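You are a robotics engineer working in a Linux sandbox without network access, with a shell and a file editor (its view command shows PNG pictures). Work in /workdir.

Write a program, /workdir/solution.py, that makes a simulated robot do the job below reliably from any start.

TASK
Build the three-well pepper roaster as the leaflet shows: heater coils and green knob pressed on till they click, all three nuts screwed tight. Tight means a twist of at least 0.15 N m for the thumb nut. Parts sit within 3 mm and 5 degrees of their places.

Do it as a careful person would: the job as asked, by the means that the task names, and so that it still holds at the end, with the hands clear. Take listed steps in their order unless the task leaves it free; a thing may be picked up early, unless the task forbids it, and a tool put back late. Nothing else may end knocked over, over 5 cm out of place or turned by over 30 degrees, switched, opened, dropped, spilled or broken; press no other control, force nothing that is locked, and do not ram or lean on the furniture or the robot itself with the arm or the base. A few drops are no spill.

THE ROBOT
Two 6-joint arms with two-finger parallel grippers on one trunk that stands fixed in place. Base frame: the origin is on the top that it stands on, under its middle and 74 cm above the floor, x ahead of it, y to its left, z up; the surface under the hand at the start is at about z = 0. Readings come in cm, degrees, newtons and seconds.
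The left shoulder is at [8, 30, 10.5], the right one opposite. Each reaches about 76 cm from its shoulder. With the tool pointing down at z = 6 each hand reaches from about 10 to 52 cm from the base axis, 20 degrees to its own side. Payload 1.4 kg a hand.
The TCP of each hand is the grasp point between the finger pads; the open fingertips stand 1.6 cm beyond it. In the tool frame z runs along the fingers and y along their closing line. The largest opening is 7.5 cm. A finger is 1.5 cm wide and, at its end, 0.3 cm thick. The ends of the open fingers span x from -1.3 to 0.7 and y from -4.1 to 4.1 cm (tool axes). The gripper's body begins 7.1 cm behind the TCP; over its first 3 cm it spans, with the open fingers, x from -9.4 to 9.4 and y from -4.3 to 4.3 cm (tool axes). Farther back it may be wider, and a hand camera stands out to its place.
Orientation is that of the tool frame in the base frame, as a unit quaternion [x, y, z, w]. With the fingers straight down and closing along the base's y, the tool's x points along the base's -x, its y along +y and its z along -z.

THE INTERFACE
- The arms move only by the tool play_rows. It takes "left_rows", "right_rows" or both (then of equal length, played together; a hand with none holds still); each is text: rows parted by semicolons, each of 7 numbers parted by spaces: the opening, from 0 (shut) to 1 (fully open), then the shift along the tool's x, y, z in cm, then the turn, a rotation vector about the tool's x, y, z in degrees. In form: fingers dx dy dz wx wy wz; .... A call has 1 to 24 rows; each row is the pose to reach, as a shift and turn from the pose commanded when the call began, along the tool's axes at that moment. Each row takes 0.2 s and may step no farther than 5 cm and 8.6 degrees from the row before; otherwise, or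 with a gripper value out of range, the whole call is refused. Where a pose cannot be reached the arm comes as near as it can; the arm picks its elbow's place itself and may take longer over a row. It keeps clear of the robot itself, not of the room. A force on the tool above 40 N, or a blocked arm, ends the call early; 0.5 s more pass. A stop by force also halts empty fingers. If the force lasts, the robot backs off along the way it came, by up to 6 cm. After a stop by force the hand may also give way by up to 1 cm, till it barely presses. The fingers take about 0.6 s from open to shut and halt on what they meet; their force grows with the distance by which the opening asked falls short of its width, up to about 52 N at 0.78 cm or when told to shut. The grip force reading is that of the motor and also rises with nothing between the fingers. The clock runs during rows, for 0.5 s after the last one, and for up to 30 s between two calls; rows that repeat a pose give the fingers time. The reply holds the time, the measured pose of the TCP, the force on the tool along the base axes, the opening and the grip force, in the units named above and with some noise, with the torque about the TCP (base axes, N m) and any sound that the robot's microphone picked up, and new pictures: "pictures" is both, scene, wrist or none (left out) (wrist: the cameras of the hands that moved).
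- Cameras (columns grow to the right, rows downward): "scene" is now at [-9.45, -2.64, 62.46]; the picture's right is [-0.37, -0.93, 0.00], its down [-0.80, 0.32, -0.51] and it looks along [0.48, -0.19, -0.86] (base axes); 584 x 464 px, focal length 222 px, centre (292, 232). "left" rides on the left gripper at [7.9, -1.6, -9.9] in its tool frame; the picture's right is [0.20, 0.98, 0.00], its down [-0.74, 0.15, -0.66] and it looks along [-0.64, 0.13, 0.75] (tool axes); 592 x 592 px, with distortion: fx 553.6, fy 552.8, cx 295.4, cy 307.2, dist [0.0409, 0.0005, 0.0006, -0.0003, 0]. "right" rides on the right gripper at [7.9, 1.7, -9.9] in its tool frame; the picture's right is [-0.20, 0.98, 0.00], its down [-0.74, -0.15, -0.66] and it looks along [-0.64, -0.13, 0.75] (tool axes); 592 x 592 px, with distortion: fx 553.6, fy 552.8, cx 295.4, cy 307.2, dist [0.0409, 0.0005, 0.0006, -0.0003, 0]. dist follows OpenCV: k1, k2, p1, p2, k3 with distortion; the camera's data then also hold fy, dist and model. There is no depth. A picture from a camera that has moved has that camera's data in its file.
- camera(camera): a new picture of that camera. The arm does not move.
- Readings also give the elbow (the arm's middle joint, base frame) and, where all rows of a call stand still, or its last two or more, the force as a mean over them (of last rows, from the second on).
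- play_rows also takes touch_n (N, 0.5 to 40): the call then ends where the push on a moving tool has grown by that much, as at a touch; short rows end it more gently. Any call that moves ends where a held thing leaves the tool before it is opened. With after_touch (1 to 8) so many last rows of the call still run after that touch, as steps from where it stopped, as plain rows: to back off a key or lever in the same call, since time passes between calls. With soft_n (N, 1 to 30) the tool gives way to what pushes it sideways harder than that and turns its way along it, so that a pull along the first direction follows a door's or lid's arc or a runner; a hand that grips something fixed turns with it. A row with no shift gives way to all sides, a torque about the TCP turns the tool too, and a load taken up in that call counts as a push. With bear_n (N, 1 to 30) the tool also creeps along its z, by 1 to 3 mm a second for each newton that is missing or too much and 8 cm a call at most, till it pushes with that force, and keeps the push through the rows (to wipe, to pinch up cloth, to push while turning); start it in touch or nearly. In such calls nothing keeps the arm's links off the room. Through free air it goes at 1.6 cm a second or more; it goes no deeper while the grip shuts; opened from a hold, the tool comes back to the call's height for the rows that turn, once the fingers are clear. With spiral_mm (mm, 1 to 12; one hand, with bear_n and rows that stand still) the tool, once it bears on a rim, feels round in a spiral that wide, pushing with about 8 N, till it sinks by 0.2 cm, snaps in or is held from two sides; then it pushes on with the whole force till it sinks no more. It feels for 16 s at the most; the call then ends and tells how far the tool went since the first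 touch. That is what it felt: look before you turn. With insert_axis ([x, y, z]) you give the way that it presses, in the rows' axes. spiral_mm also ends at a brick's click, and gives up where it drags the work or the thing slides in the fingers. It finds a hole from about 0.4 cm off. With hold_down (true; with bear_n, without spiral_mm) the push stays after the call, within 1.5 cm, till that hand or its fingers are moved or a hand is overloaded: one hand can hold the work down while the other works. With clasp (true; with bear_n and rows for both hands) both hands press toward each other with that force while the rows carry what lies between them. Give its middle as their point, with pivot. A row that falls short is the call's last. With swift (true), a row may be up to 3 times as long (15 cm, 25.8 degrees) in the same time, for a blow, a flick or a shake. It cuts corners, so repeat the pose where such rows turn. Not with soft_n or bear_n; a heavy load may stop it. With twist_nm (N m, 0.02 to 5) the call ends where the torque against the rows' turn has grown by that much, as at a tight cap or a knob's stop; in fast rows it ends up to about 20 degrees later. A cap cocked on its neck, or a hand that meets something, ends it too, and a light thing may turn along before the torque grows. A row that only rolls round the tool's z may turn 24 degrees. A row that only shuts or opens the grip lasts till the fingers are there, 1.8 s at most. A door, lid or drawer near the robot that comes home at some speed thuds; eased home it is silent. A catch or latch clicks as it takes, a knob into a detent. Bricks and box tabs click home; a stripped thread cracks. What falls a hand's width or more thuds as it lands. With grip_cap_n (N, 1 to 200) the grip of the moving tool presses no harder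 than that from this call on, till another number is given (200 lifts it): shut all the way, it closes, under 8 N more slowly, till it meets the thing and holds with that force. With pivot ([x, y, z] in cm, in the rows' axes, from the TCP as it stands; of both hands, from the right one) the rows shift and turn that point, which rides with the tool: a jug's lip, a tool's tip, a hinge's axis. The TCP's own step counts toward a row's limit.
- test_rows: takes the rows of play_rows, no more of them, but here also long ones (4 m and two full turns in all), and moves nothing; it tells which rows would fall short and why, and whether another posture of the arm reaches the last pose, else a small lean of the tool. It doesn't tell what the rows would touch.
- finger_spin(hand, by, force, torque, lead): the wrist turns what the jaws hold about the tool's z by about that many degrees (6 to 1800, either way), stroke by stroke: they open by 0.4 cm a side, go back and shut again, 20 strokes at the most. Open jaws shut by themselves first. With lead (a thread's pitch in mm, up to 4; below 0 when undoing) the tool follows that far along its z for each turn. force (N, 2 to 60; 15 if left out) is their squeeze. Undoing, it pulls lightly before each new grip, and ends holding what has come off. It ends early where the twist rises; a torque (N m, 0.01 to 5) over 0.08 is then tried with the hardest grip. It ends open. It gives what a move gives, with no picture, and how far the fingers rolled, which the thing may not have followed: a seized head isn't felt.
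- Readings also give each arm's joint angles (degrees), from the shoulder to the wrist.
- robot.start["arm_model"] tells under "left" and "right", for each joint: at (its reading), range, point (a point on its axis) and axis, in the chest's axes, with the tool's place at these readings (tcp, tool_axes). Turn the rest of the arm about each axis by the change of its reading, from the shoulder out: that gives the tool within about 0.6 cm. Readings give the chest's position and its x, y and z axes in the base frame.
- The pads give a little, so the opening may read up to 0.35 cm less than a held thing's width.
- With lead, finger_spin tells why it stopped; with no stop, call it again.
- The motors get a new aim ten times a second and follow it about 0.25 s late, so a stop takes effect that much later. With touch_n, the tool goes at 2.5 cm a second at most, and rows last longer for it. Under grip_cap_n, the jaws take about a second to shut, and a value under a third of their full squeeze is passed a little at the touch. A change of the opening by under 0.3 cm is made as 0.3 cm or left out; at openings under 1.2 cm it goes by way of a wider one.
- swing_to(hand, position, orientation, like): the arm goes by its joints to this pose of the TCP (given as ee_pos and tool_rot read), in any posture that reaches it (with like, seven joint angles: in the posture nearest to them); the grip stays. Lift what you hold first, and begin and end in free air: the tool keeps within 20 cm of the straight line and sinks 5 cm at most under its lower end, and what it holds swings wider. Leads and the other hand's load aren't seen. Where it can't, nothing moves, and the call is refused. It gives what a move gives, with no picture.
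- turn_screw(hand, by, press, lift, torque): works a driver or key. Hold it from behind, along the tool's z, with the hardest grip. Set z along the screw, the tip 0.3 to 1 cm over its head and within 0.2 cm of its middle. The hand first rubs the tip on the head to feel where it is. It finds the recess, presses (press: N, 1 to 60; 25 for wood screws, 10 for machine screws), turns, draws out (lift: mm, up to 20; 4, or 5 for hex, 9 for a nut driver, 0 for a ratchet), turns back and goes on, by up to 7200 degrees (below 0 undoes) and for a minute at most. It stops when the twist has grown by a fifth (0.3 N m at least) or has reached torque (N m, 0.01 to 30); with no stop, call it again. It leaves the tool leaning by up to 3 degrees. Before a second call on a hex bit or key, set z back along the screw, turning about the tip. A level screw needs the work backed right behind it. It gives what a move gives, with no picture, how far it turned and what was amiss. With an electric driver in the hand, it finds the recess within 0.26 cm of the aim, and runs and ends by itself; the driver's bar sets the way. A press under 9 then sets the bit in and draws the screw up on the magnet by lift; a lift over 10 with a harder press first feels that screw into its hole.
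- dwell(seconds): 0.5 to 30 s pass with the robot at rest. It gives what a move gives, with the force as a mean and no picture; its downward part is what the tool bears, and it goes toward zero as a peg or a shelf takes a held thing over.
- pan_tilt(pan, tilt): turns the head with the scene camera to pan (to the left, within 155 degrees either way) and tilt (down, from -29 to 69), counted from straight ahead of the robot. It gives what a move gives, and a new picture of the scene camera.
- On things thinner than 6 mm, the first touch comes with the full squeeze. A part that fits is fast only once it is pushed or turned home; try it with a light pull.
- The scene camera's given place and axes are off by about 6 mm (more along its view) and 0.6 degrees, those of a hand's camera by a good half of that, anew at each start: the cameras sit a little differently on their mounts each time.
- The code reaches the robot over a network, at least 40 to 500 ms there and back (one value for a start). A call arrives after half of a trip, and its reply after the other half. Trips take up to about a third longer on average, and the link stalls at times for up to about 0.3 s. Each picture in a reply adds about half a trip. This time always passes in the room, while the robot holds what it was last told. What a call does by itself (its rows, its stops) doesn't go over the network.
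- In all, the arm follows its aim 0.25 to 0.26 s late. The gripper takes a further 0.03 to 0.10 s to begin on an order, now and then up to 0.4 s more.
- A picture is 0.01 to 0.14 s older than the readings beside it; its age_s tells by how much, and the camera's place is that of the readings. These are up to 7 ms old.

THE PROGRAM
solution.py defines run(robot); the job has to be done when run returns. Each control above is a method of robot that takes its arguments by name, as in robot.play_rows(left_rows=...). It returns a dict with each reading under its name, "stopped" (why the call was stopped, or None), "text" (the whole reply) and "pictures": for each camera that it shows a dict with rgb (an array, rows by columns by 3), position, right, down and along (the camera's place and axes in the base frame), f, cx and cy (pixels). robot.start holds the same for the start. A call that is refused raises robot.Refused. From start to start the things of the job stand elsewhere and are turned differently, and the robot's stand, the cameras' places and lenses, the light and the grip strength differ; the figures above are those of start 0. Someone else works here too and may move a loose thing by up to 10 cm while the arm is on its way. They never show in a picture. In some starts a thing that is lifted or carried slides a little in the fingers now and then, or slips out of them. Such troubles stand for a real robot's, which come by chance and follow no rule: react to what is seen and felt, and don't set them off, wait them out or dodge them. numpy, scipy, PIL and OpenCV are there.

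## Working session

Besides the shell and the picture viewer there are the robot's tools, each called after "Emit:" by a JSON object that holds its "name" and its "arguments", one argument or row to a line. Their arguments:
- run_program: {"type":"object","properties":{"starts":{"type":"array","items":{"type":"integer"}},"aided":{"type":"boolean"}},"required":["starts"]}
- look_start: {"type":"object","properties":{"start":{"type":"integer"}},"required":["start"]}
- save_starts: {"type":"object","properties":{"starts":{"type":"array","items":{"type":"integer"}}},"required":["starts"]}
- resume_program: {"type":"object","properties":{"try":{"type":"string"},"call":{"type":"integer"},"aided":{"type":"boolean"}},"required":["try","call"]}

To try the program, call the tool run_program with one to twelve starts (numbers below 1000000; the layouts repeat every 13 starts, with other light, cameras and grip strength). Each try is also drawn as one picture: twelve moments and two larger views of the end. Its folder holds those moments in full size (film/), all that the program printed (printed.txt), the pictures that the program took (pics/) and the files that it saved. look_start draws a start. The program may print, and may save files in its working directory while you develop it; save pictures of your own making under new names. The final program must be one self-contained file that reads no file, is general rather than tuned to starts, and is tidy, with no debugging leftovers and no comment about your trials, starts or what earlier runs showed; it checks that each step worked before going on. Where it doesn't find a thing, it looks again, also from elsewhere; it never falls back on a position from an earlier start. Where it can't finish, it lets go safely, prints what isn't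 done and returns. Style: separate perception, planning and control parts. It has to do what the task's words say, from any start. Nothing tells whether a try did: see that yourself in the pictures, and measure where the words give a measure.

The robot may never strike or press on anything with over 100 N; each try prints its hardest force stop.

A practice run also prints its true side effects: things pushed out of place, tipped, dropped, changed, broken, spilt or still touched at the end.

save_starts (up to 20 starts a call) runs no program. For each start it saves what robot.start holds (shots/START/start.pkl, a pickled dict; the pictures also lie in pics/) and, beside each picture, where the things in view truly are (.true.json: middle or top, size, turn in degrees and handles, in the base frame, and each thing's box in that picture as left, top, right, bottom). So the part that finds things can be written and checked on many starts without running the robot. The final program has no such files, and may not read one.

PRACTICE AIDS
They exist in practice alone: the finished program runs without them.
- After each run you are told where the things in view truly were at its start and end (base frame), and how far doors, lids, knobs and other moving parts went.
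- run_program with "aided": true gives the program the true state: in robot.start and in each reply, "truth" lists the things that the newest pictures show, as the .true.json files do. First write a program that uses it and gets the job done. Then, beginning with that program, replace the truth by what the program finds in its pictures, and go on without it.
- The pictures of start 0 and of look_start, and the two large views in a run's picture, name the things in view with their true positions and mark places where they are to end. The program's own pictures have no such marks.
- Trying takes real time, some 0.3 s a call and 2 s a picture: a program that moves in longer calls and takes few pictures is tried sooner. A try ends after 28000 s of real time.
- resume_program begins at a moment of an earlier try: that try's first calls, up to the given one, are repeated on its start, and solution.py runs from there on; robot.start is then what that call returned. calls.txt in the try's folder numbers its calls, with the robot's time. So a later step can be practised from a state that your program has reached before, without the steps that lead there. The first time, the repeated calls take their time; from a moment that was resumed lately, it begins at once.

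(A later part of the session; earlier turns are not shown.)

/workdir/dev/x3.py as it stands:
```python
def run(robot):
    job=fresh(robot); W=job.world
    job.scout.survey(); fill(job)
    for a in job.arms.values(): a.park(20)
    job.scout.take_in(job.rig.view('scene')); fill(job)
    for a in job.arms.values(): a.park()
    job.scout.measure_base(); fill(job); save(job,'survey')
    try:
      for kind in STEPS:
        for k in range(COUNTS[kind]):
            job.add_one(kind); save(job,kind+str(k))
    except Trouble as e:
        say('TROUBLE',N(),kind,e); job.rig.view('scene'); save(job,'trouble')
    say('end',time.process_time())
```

Emit:
{"name": "run_program", "arguments": {
  "starts": [0,4,7,8],
  "aided": true
}}

```text
start 0: the program ran to its end; ended at 168 s after 56 calls; force stops 0; side effects: none; picture: runs/022_start0/film.png
truly, at the start (base frame, cm): roaster base middle [28.4, -25.0, 7.8], turned -90.0 degrees; clay well middle [48.3, -16.6, 5.6], turned -75.0 degrees; clay well middle [38.5, -0.8, 5.6], turned -93.0 degrees; clay well middle [38.9, 10.8, 5.6], turned -110.0 degrees; roaster shell middle [43.9, -48.7, 5.6], turned -88.0 degrees; roaster top plate middle [26.6, -68.1, 1.4], turned -58.0 degrees; well lid middle [10.6, -9.7, 1.6], turned -56.0 degrees; well lid middle [9.8, 1.8, 1.6], turned -70.0 degrees; well lid middle [14.1, 15.3, 1.6], turned -100.0 degrees; heater coil middle [33.7, -10.1, 3.7], turned -96.0 degrees; heater coil middle [28.5, 0.9, 3.7], turned -80.0 degrees; heater coil middle [28.8, 14.5, 3.7], turned -98.0 degrees; thumb nut middle [19.7, -36.8, 0.7], turned -115.0 degrees; green knob middle [19.2, -14.0, 0.9], turned -111.0 degrees; leaflet middle [65.3, -15.7, 13.3],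 turned -92.0 degrees
truly, at the end (base frame, cm): roaster base middle [28.4, -25.0, 7.8], turned -90.0 degrees; clay well middle [48.3, -16.6, 5.6], turned -75.0 degrees; clay well middle [38.5, -0.8, 5.6], turned -93.0 degrees; clay well middle [38.9, 10.8, 5.6], turned -110.0 degrees; roaster shell middle [43.9, -48.7, 5.6], turned -88.0 degrees; roaster top plate middle [26.6, -68.1, 1.4], turned -58.0 degrees; well lid middle [10.6, -9.7, 1.6], turned -56.0 degrees; well lid middle [9.8, 1.8, 1.6], turned -70.0 degrees; well lid middle [14.1, 15.3, 1.6], turned -100.0 degrees; heater coil middle [27.5, -6.9, 3.7], turned -92.0 degrees; heater coil middle [28.5, 0.9, 3.7], turned -80.0 degrees; heater coil middle [28.2, -21.0, 6.9], turned -140.0 degrees; thumb nut middle [19.7, -36.8, 0.7], turned -115.0 degrees; thumb nut middle [25.1, -47.7, 0.7], turned -103.0 degrees; thumb nut middle [19.5, -50.2, 0.7], turned -65.0 degrees; green knob middle [19.2, -14.0, 0.9], turned -111.0 degrees
  not in truth nut [ 25.1 -47.7]
TROUBLE 55 coil the coil is not where it was
end 17.677525748

start 4: the program ran to its end; ended at 72 s after 21 calls; force stops 0; side effects: none; picture: runs/022_start4/film.png
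truly, at the start (base frame, cm): roaster base middle [30.0, 5.5, 7.8], turned -88.0 degrees; clay well middle [40.5, 22.3, 5.6], turned -86.0 degrees; clay well middle [38.0, 32.6, 5.6], turned -94.0 degrees; clay well middle [39.9, 43.9, 5.6], turned -70.0 degrees; roaster shell middle [40.5, -20.7, 5.6], turned -70.0 degrees; roaster top plate middle [27.5, -36.8, 1.4], turned -72.0 degrees; well lid middle [6.5, 12.6, 1.6], turned -66.0 degrees; well lid middle [20.4, 32.9, 1.6], turned -109.0 degrees; well lid middle [13.6, 41.5, 1.6], turned -91.0 degrees; heater coil middle [30.9, 21.1, 3.7], turned -97.0 degrees; heater coil middle [29.4, 30.8, 3.7], turned -92.0 degrees; thumb nut middle [13.5, 3.3, 0.7], turned -85.0 degrees; thumb nut middle [14.2, -3.5, 0.7], turned -116.0 degrees; thumb nut middle [12.1, -16.0, 0.7], turned -117.0 degrees; green knob middle [14.7, 14.5, 0.9], turned -103.0 degrees; leaflet middle [63.1, 15.9, 13.3], turned -85.0 degrees
truly, at the end (base frame, cm): roaster base middle [30.0, 5.5, 7.8], turned -88.0 degrees; clay well middle [40.5, 22.3, 5.6], turned -86.0 degrees; clay well middle [38.0, 32.6, 5.6], turned -94.0 degrees; clay well middle [39.9, 43.9, 5.6], turned -70.0 degrees; roaster shell middle [40.5, -20.7, 5.6], turned -70.0 degrees; roaster top plate middle [27.5, -36.8, 1.4], turned -72.0 degrees; well lid middle [6.5, 12.6, 1.6], turned -66.0 degrees; well lid middle [20.4, 32.9, 1.6], turned -109.0 degrees; heater coil middle [30.9, 21.1, 3.7], turned -97.0 degrees; heater coil middle [29.2, 33.8, 3.7], turned -92.0 degrees; heater coil middle [29.6, 44.4, 3.7], turned -91.0 degrees; thumb nut middle [13.5, 3.3, 0.7], turned -85.0 degrees; thumb nut middle [14.2, -3.5, 0.7], turned -116.0 degrees; thumb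 nut middle [12.1, -16.0, 0.7], turned -117.0 degrees; green knob middle [14.7, 14.5, 0.9], turned -103.0 degrees; leaflet middle [63.1, 15.9, 13.3], turned -85.0 degrees
TROUBLE 20 coil the coil is not where it was
end 11.678456337

start 7: the program ran to its end; ended at 64 s after 19 calls; force stops 0; side effects: pr heater is still touched; picture: runs/022_start7/film.png
truly, at the start (base frame, cm): roaster base middle [28.4, -25.0, 7.8], turned -90.0 degrees; clay well middle [40.2, -8.4, 5.6], turned -107.0 degrees; clay well middle [37.9, 2.2, 5.6], turned -95.0 degrees; clay well middle [39.5, 12.6, 5.6], turned -117.0 degrees; roaster shell middle [39.0, -50.4, 5.6], turned -97.0 degrees; roaster top plate middle [21.3, -61.7, 1.4], turned -86.0 degrees; well lid middle [16.2, -8.8, 1.6], turned -114.0 degrees; well lid middle [17.9, 2.2, 1.6], turned -101.0 degrees; well lid middle [9.8, 13.2, 1.6], turned -90.0 degrees; heater coil middle [28.3, -8.4, 3.7], turned -88.0 degrees; heater coil middle [28.6, 1.2, 3.7], turned -82.0 degrees; heater coil middle [29.8, 16.6, 3.7], turned -103.0 degrees; thumb nut middle [18.0, -37.4, 0.7], turned -89.0 degrees; green knob middle [13.7, -21.5, 0.9], turned -108.0 degrees; leaflet middle [60.5, -16.0, 13.3], turned -101.0 degrees
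truly, at the end (base frame, cm): roaster base middle [28.4, -25.0, 7.8], turned -90.0 degrees; clay well middle [40.2, -8.4, 5.6], turned -107.0 degrees; clay well middle [37.9, 2.2, 5.6], turned -95.0 degrees; clay well middle [39.5, 12.6, 5.6], turned -117.0 degrees; roaster shell middle [39.0, -50.4, 5.6], turned -97.0 degrees; roaster top plate middle [21.3, -61.7, 1.4], turned -86.0 degrees; well lid middle [16.2, -8.8, 1.6], turned -114.0 degrees; well lid middle [17.9, 2.2, 1.6], turned -101.0 degrees; well lid middle [9.8, 13.2, 1.6], turned -90.0 degrees; heater coil middle [28.3, -8.4, 3.7], turned -88.0 degrees; heater coil middle [28.6, 1.2, 3.7], turned -82.0 degrees; heater coil middle [29.8, 16.6, 3.7], turned -103.0 degrees; thumb nut middle [18.0, -37.4, 0.7], turned -89.0 degrees; thumb nut middle [15.1, -47.9, 0.7], turned -81.0 degrees; green knob middle [13.7, -21.5, 0.9], turned -108.0 degrees; leaflet middle [60.5, -16.0, 13.3], turned -101.0 degrees
TROUBLE 18 coil the right arm is too short
end 13.283730232

start 8: the program crashed; ended at 505 s after 177 calls; force stops 0; side effects: pr well is still touched; picture: runs/022_start8/film.png
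truly, at the start (base frame, cm): roaster base middle [32.6, 5.5, 7.8], turned -91.0 degrees; clay well middle [41.4, 21.9, 5.6], turned -86.0 degrees; clay well middle [37.9, 29.9, 5.6], turned -96.0 degrees; clay well middle [47.8, 34.8, 5.6], turned -101.0 degrees; roaster shell middle [34.1, -16.4, 5.6], turned -87.0 degrees; roaster top plate middle [22.1, -31.3, 1.4], turned -86.0 degrees; well lid middle [18.2, 23.4, 1.6], turned -72.0 degrees; well lid middle [16.4, 32.8, 1.6], turned -78.0 degrees; well lid middle [14.8, 42.6, 1.6], turned -76.0 degrees; heater coil middle [29.4, 20.6, 3.7], turned -92.0 degrees; heater coil middle [28.7, 30.7, 3.7], turned -105.0 degrees; heater coil middle [32.5, 43.6, 3.7], turned -60.0 degrees; thumb nut middle [17.6, -7.1, 0.7], turned -77.0 degrees; thumb nut middle [12.7, -8.1, 0.7], turned -80.0 degrees; thumb nut middle [7.5, -10.5, 0.7], turned -73.0 degrees; green knob middle [15.4, 3.6, 0.9], turned -110.0 degrees
truly, at the end (base frame, cm): roaster base middle [32.6, 5.5, 7.8], turned -91.0 degrees; clay well middle [32.5, 9.5, 8.8], turned -68.0 degrees; clay well middle [32.4, 1.5, 8.8], turned -153.0 degrees; clay well middle [47.4, 34.7, 7.8], turned -101.0 degrees; roaster shell middle [34.1, -16.4, 5.6], turned -87.0 degrees; roaster top plate middle [22.1, -31.3, 1.4], turned -86.0 degrees; well lid middle [18.2, 23.4, 1.6], turned -72.0 degrees; well lid middle [16.4, 32.8, 1.6], turned -78.0 degrees; heater coil middle [32.3, 1.5, 6.9], turned -73.0 degrees; heater coil middle [32.5, 9.5, 6.9], turned -175.0 degrees; heater coil middle [39.3, 5.4, 6.9], turned -173.0 degrees; thumb nut middle [17.6, -7.1, 0.7], turned -77.0 degrees; thumb nut middle [12.7, -8.1, 0.7], turned -80.0 degrees; thumb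 nut middle [7.5, -10.5, 0.7], turned -73.0 degrees; green knob middle [15.4, 3.6, 0.9], turned -110.0 degrees; leaflet middle [58.4, 2.6, 13.3], turned -95.0 degrees
  [103 t=297] heard: snap | stopped in row 4 (left hand): the arm was blocked; the commanded pose is now the measured one
Traceback (most recent call last):
  File "solution.py", line 1864, in run
    job.add_one(kind); save(job,kind+str(k))
    ~~~~~~~~~~~^^^^^^
  File "solution.py", line 1773, in add_one
    self.fitter.fit(arm, seat)
    ~~~~~~~~~~~~~~~^^^^^^^^^^^
  File "solution.py", line 1802, in f
    r=old(self,*a,**k)
  File "solution.py", line 1702, in fit
    goal = self.bring(arm, seat)
  File "solution.py", line 1639, in bring
    arm.go_above(self.tool_for(part, goal), top + np.array([5.0 if part.kind == "knob" else 2.5, 1.5, 0.5, 0.0]))
    ~~~~~~~~~~~~^^^^^^^^^^^^^^^^^^^^^^^^^^^^^^^^^^^^^^^^^^^^^^^^^^^^^^^^^^^^^^^^^^^^^^^^^^^^^^^^^^^^^^^^^^^^^^^^^
  File "solution.py", line 1433, in go_above
    self.travel(postures[0], opening)
    ~~~~~~~~~~~^^^^^^^^^^^^^^^^^^^^^^
  File "solution.py", line 1409, in travel
    self.follow(space, *space.route(goal, max(opening or 0.0, self.hand.gap)), opening)
    ~~~~~~~~~~~^^^^^^^^^^^^^^^^^^^^^^^^^^^^^^^^^^^^^^^^^^^^^^^^^^^^^^^^^^^^^^^^^^^^^^^^
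  File "solution.py", line 1419, in follow
    self._lead(np.array([np.interp(moments, times, column) for column in np.transpose(path)]).T, opening, 0.0)
    ~~~~~~~~~~^^^^^^^^^^^^^^^^^^^^^^^^^^^^^^^^^^^^^^^^^^^^^^^^^^^^^^^^^^^^^^^^^^^^^^^^^^^^^^^^^^^^^^^^^^^^^^^^
  File "solution.py", line 1455, in _lead
    self.play([self.aim_for(joints, force, point) + lead for joints, lead in zip(path, leads)], opening, **options)
    ~~~~~~~~~^^^^^^^^^^^^^^^^^^^^^^^^^^^^^^^^^^^^^^^^^^^^^^^^^^^^^^^^^^^^^^^^^^^^^^^^^^^^^^^^^^^^^^^^^^^^^^^^^^^^^^
  File "solution.py", line 1802, in f
    r=old(self,*a,**k)
  File "solution.py", line 1389, in play
    reply = self.rig.robot.play_rows(**{self.side + "_rows": ";".join(rows)}, **options)
  File "solution.py", line 1791, in g
    r=f(**kw); s.n+=1; s.last=r; s.t=r.get('time_s',s.t)
Refused: row 9 steps farther than a row can; nothing moved
```

```bash
cd /workdir/dev; wc -l p[0-9]_*.py dbg.py x3.py dv.py
```

```text
  119 p0_head.py
   68 p1_shapes.py
  123 p2_robot.py
  259 p3_vision.py
  137 p4_fit.py
  272 p5_world.py
  349 p6_plan.py
  196 p7_control.py
  254 p8_job.py
   76 dbg.py
   14 x3.py
   51 dv.py
 1918 total
```

```bash
cd /workdir/dev; cat p0_head.py p1_shapes.py p2_robot.py
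```

```text
"""Assembles the three-well pepper roaster with two arms.

Layout: geometry helpers, the parts' shapes, perception, planning, control, the job.
Lengths are in cm, angles in degrees, poses are 4 x 4 matrices in the robot's base frame.
"""
from itertools import islice, permutations, product, takewhile

import cv2
import numpy as np
from scipy import ndimage
from scipy.linalg import block_diag
from scipy.spatial import ConvexHull
from scipy.spatial.distance import cdist
from scipy.spatial.transform import Rotation

# ======================================================================================
# Geometry helpers
# ======================================================================================
UP, ORIGIN = np.array([0.0, 0.0, 1.0]), np.zeros(3)


def turn(vector):
    """Rotation matrix of a rotation vector in degrees."""
    return cv2.Rodrigues(np.radians(np.asarray(vector, float)))[0]


def turn_vector(matrix):
    return Rotation.from_matrix(matrix).as_rotvec(degrees=True)


def about_x(angle):
    c, s = np.cos(np.radians(angle)), np.sin(np.radians(angle))
    return np.array([[1, 0, 0], [0, c, -s], [0, s, c]])


def about_y(angle):
    c, s = np.cos(np.radians(angle)), np.sin(np.radians(angle))
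    return np.array([[c, 0, s], [0, 1, 0], [-s, 0, c]])


def about_z(angle):
    c, s = np.cos(np.radians(angle)), np.sin(np.radians(angle))
    return np.array([[c, -s, 0], [s, c, 0], [0, 0, 1]])


def pose(position=(0, 0, 0), rotation=None):
    result = np.eye(4)
    result[:3, 3] = position
    if rotation is not None:
        result[:3, :3] = rotation
    return result


def inverse(frame):
    return pose(-frame[:3, :3].T @ frame[:3, 3], frame[:3, :3].T)


def carry(frame, points):
    return np.asarray(points, float) @ frame[:3, :3].T + frame[:3, 3]


def shifted(frame, shift):
    return pose(frame[:3, 3] + shift, frame[:3, :3])


def twist_motion(twist, pivot):
    """Rigid motion of a twist (shift, rotation vector) taken about a pivot."""
    rotation = turn(twist[3:])
    return pose(pivot + twist[:3] - rotation @ pivot, rotation)


def motion_twist(motion, pivot):
    return np.r_[carry(motion, pivot) - pivot, turn_vector(motion[:3, :3])]


def frame_twists(frame, pivot):
    """Matrix that takes a twist in a frame's own axes to a twist about the pivot in the outer axes."""
    rotation = frame[:3, :3]
    lever = np.radians(np.cross(rotation.T, pivot - frame[:3, 3])).T
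    return np.block([[rotation, lever], [np.zeros((3, 3)), rotation]])


def spread_of(shift, angle):
    """Square root of a pose's covariance from its standard deviations along and about the axes."""
    return np.diag(np.maximum(np.r_[np.broadcast_to(shift, 3), np.broadcast_to(angle, 3)], 1e-3))


def unit(vector):
    vector = np.asarray(vector, float)
    return vector / np.maximum(np.linalg.norm(vector, axis=-1, keepdims=True), 1e-9)


def direction(angle):
    return np.array([np.cos(np.radians(angle)), np.sin(np.radians(angle)), 0.0])


def bearing(vector):
    return float(np.degrees(np.arctan2(vector[1], vector[0])))


def wrapped(angle, period=360.0):
    return (angle + period / 2) % period - period / 2


def lean(frame):
    """Angle between a frame's z axis and the vertical."""
    return float(np.degrees(np.arccos(np.clip(frame[2, 2], -1, 1))))


def aligning(source, target):
    """Smallest rotation that takes one direction into another."""
    axis = np.cross(source, target)
    return turn(unit(axis) * np.degrees(np.arctan2(np.linalg.norm(axis), np.dot(source, target))))


def flat_distance(a, b):
    return float(np.hypot(a[0] - b[0], a[1] - b[1]))


# ======================================================================================
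# The parts: each is a stack of upright cylinders with holes, its origin under its middle
# ======================================================================================
(UNKNOWN, MAT, BLACK, PLINTH, BRASS, STEEL, CLAY, CLAY_INSIDE, COIL_RIM, COIL_SIDE, COIL_INSIDE,
 ENAMEL, ENAMEL_RIM, PLATE_FACE, RED, GREEN, BRASS_SIDE, SHADE, LID_FACE, GREEN_SIDE) = range(20)
LOOKS = np.array([(0, 0, 0), (88, 112, 134), (38, 38, 40), (150, 143, 132), (115, 85, 25), (130, 130, 130),
                  (135, 76, 48), (80, 43, 28), (165, 161, 152), (85, 84, 80), (105, 101, 94),
                  (130, 125, 104), (185, 179, 152), (125, 122, 116), (120, 42, 36), (50, 100, 57), (62, 54, 22),
                  (50, 48, 46), (125, 120, 116), (36, 66, 44)], float)
SHINY = np.isin(np.arange(len(LOOKS)), (UNKNOWN, STEEL))
MAT_REACH = 56.0


class Solid:
    """An upright cylinder. `looks` are the materials of its faces, its side and its holes' walls.

    `rough` is how far flutes, threads or chamfers take its edges from the plain shape.
    """

    def __init__(self, radius, foot, top, looks, at=(0.0, 0.0), bore=None, holes=(), outlined=True, rough=0.02):
        self.x, self.y, self.rough = at[0], at[1], rough
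        self.radius, self.foot, self.top, self.outlined = radius, foot, top, outlined
        self.looks = (looks,) * 3 if np.isscalar(looks) else looks
        self.holes = list(holes) + ([(self.x, self.y, bore)] if bore else [])


class Body:
    def __init__(self, solids, frame):
        self.solids, self.frame = solids, frame
        self.radius = max(np.hypot(solid.x, solid.y) + solid.radius for solid in solids)
        self.height = max(solid.top for solid in solids)

    @property
    def place(self):
        return self.frame[:3, 3]


FLOOR, LEDGE, ROD_TOP = 3.2, 2.4, 15.6
RINGS = [4.6 * direction(angle) for angle in (0, 120, 240)]
RODS = [7.0 * direction(angle) for angle in (60, 180, 300)]
SHAFT = 11.5 * direction(180)
SHAPES = {
    "base": [Solid(9.35, 1.0, LEDGE, BLACK), Solid(9.35, 0.0, 1.0, BLACK, outlined=False),
             Solid(8.6, LEDGE, 2.93, PLINTH), Solid(8.4, 2.93, FLOOR, PLINTH),
             Solid(2.3, 0.0, 2.2, BLACK, at=SHAFT, outlined=False),
             Solid(0.28, 2.2, 3.17, (COIL_RIM, BLACK, BLACK), at=SHAFT)]
    + [Solid(3.84, FLOOR, 3.85, BRASS, at=ring, bore=3.58) for ring in RINGS]
    + [Solid(0.286, FLOOR, ROD_TOP, STEEL, at=rod) for rod in RODS],
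    "shell": [Solid(9.0, 0.0, 11.2, (ENAMEL_RIM, ENAMEL, ENAMEL), bore=8.74)]
    + [Solid(9.01, stripe, stripe + 0.49, RED, bore=8.95) for stripe in (1.4, 9.32)],
    "plate": [Solid(9.31, 0.02, 0.58, (PLATE_FACE, SHADE, SHADE),
                    holes=[(*ring[:2], 3.1) for ring in RINGS] + [(*rod[:2], 0.38) for rod in RODS]),
              Solid(0.79, 0.58, 2.8, BLACK)],
    "well": [Solid(2.985, 0.35, 11.17, (CLAY, CLAY, CLAY_INSIDE), bore=2.53, rough=0.035),
             Solid(2.7, 0.0, 1.0, CLAY_INSIDE, outlined=False)],
    "coil": [Solid(3.5, 6.67, 7.4, COIL_RIM, bore=3.19), Solid(3.47, 1.6, 6.67, COIL_SIDE, bore=3.25, rough=0.05),
             Solid(3.49, 0.25, 1.6, COIL_RIM, bore=3.25),
             Solid(3.3, 0.0, 7.0, (COIL_RIM, COIL_INSIDE, COIL_INSIDE), bore=3.1, outlined=False)],
    "lid": [Solid(3.05, 0.85, 1.1, LID_FACE), Solid(0.875, 1.62, 3.08, RED, rough=0.03),
            Solid(1.0, 1.1, 1.62, LID_FACE, outlined=False), Solid(2.3, 0.0, 0.85, SHADE, outlined=False)],
    "nut": [Solid(1.1, 0.04, 1.38, (BRASS, BRASS_SIDE, SHADE), bore=0.37, rough=0.055)],
    "knob": [Solid(1.25, 1.3, 1.68, (GREEN, GREEN_SIDE, SHADE)), Solid(1.28, 0.06, 1.3, GREEN_SIDE, rough=0.06)],
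}
COUNTS = {"base": 1, "shell": 1, "plate": 1, "well": 3, "coil": 3, "lid": 3, "nut": 3, "knob": 1}
PERIOD = {"base": 360, "plate": 120}
WEIGHT = {"shell": 2.0, "plate": 1.0, "well": 1.0, "coil": 1.0, "lid": 0.2, "nut": 0.2, "knob": 0.1}


# ======================================================================================
# The robot: the arms' kinematics and their bulk
# ======================================================================================
SHOULDER = {"left": np.array([6.0, 30.0, 10.49]), "right": np.array([6.0, -30.0, 10.49])}
MIRROR, OTHER = {"left": -1.0, "right": 1.0}, {"left": "right", "right": "left"}
PARKED = np.array([0.0, -50.0, 100.0, 60.0, 90.0, 0.0])
JOINT_LOW = np.array([-148.0, -88.0, 2.0, -88.0, 2.0, -118.0])
JOINT_HIGH = np.array([173.0, 118.0, 175.0, 88.0, 178.0, 118.0])
SHOULDER_OUT, UPPER_ARM, FOREARM, FOREARM_BEND = 2.0, 26.403, 25.221, 13.751
WRIST, HAND, TCP_OFFSET = 7.4, 16.625, 4.4
FINGERS_DOWN = np.diag([-1.0, 1.0, -1.0])


def hand_rotation(heading, pitch=0.0, roll=0.0):
    """Fingers down, leaning by `pitch` toward `heading`, then rolled about their own axis."""
    return about_z(heading) @ about_y(-pitch) @ FINGERS_DOWN @ about_z(roll)


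def linkage(side, joints):
    """The tool's pose, and a point on and the axis of each joint."""
    sign = MIRROR[side]
    swing = about_z(sign * joints[0])
    across = swing[:, 1]
    shoulder = SHOULDER[side] + SHOULDER_OUT * swing[:, 0]
    elbow = shoulder + UPPER_ARM * (swing @ about_y(joints[1]))[:, 2]
    wrist = elbow + FOREARM * (swing @ about_y(joints[1] + joints[2] - FOREARM_BEND))[:, 2]
    bent = swing @ about_y(joints[1] + joints[2] + joints[3] - 180)
    hub = wrist - WRIST * bent[:, 2]
    tool = bent @ about_x(sign * (90 - joints[4])) @ FINGERS_DOWN @ about_z(sign * joints[5])
    points = np.array([SHOULDER[side], shoulder, elbow, wrist, hub, hub])
    axes = np.array([sign * UP, across, across, across, -sign * bent[:, 0], sign * tool[:, 2]])
    return pose(hub + HAND * tool[:, 2] + TCP_OFFSET * tool[:, 0], tool), points, axes


def tool_pose(side, joints):
    return linkage(side, joints)[0]


def joints_for(side, tool):
    """Joint angles for a pose of the tool, or None where the arm is too short."""
    sign, fingers = MIRROR[side], tool[:3, 2]
    hub = tool[:3, 3] - HAND * fingers - TCP_OFFSET * tool[:3, 0] - SHOULDER[side]
    heading = bearing(hub)
    out, across = direction(heading), direction(heading + 90)
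    pitch = np.arctan2(fingers @ out, -fingers[2])
    wrist = np.array([hub @ out - SHOULDER_OUT - WRIST * np.sin(pitch), hub[2] + WRIST * np.cos(pitch)])
    span = np.linalg.norm(wrist)
    elbow = (UPPER_ARM ** 2 + FOREARM ** 2 - span ** 2) / (2 * UPPER_ARM * FOREARM)
    if abs(elbow) > 1:
        return None
    inner = np.arccos(np.clip((UPPER_ARM ** 2 + span ** 2 - FOREARM ** 2) / (2 * UPPER_ARM * span), -1, 1))
    second = np.degrees(np.arctan2(wrist[0], wrist[1]) - inner)
    third = 180 - np.degrees(np.arccos(elbow)) + FOREARM_BEND
    aside = np.degrees(np.arcsin(np.clip(fingers @ across, -1, 1)))
    rest = (about_z(heading) @ about_y(-np.degrees(pitch)) @ about_x(aside) @ FINGERS_DOWN).T @ tool[:3, :3]
    return np.array([sign * heading, second, third, 180 - np.degrees(pitch) - second - third,
                     90 - sign * aside, sign * bearing(rest[:, 0])])


def joint_room(joints):
    """Degrees to the nearest joint limit."""
    return -90.0 if joints is None else float(np.minimum(joints - JOINT_LOW, JOINT_HIGH - joints).min())


def joint_twists(side, joints, pivot):
    """Twist about the pivot for one degree of each joint, as columns."""
    _, points, axes = linkage(side, joints)
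    return np.vstack([np.radians(np.cross(axes, pivot - points)).T, axes.T])


def weight_torques(side, joints):
    """What the arm's own weight puts on each joint, in N m."""
    tool, points, axes = linkage(side, joints)
    masses = [(1.5, (points[1] + points[2]) / 2, 2), (1.0, (points[2] + points[3]) / 2, 3), (0.5, points[3], 3),
              (0.4, points[4], 4), (0.9, carry(tool, (-3, 0, -11)), 6)]
    torques = np.zeros(6)
    for mass, middle, borne in masses:
        lever = middle - points[:borne]
        torques[:borne] += 0.0981 * mass * (lever[:, 0] * axes[:borne, 1] - lever[:, 1] * axes[:borne, 0])
    return torques


STIFFNESS = np.radians([80.0, 80.0, 80.0, 10.0, 10.0, 10.0])
FRICTION = np.array([0.33, 0.7, 0.85, 0.9, 0.8, 0.7])
WIDEST, TIP = 7.5, 1.6
# A finger's cross sections in the tool frame: z, front x, back x, inner and outer y beyond half the gap.
FINGER = np.array([(1.6, 0.6, -0.54, -0.06, 0.19), (0.6, 0.58, -1.7, 0.0, 0.42), (-0.6, 0.53, -2.71, 0.06, 0.62),
                   (-2.6, 0.54, -4.48, 0.19, 1.41), (-4.8, 0.6, -9.0, 0.31, 2.27), (-6.3, 0.6, -9.9, 0.38, 2.83)])
HOUSING = np.array([(-6.35, 0.9, -10.0, -4.0, 4.0), (-8.5, 0.9, -10.0, -4.0, 4.0)])
CAMERA_CASE = np.array([(0.0, 2.0, -2.0, -2.0, 2.0), (-2.6, 2.0, -2.0, -2.0, 2.0)])
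CAMERA_MOUNT = {"left": pose((7.89, -1.66, -9.93), turn((-34.41, -27.98, 74.76))),
                "right": pose((7.89, 1.66, -9.93), turn((-29.49, -36.2, 96.85)))}
POLE = (np.array([-1.0, 0.0, 3.0]), np.array([-12.0, 0.0, 60.0]), 4.0)
FEET = ([Body([Solid(4.8, 0, 4.0, UNKNOWN)], pose(POLE[0] * (1, 1, 0)))]
        + [Body([Solid(4.6, 0, 13.5, UNKNOWN)] + [Solid(4.0, 0, 0.8, UNKNOWN, at=(0, y)) for y in (-6.5, 6.5)],
                pose(shoulder * (1, 1, 0))) for shoulder in SHOULDER.values()])


def corners(sections):
    """The four corners of each cross section, as (section, corner, xyz)."""
    return sections[:, [[1, 3, 0], [2, 3, 0], [2, 4, 0], [1, 4, 0]]]


def finger_blocks(gap):
    one = corners(FINGER) + (0, gap / 2, 0)
    return [one, one * (1, -1, 1)]


def hand_blocks(side, gap):
    return finger_blocks(gap) + [corners(HOUSING), carry(CAMERA_MOUNT[side], corners(CAMERA_CASE))]


def arm_capsules(side, joints):
    """The links behind the gripper, each as two ends and a radius."""
    tool, points, axes = linkage(side, joints)
    _, shoulder, elbow, wrist, hub, _ = points
    outward = -axes[4] * MIRROR[side]
    knee = elbow + 0.238 * np.cross(wrist - elbow, axes[2]) + 0.056 * (wrist - elbow)
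    return [(shoulder, elbow, 4.2), (elbow, knee, 5.4), (knee, wrist, 4.0), (wrist, wrist + 6 * outward, 3.6),
            (hub + 4 * outward, hub + 8 * outward, 3.4), (hub, carry(tool, (-TCP_OFFSET, 0, -10.5)), 3.3),
            (carry(tool, (-1, 0, -12)), carry(tool @ CAMERA_MOUNT[side], (0, 0, -3)), 1.6)]
```

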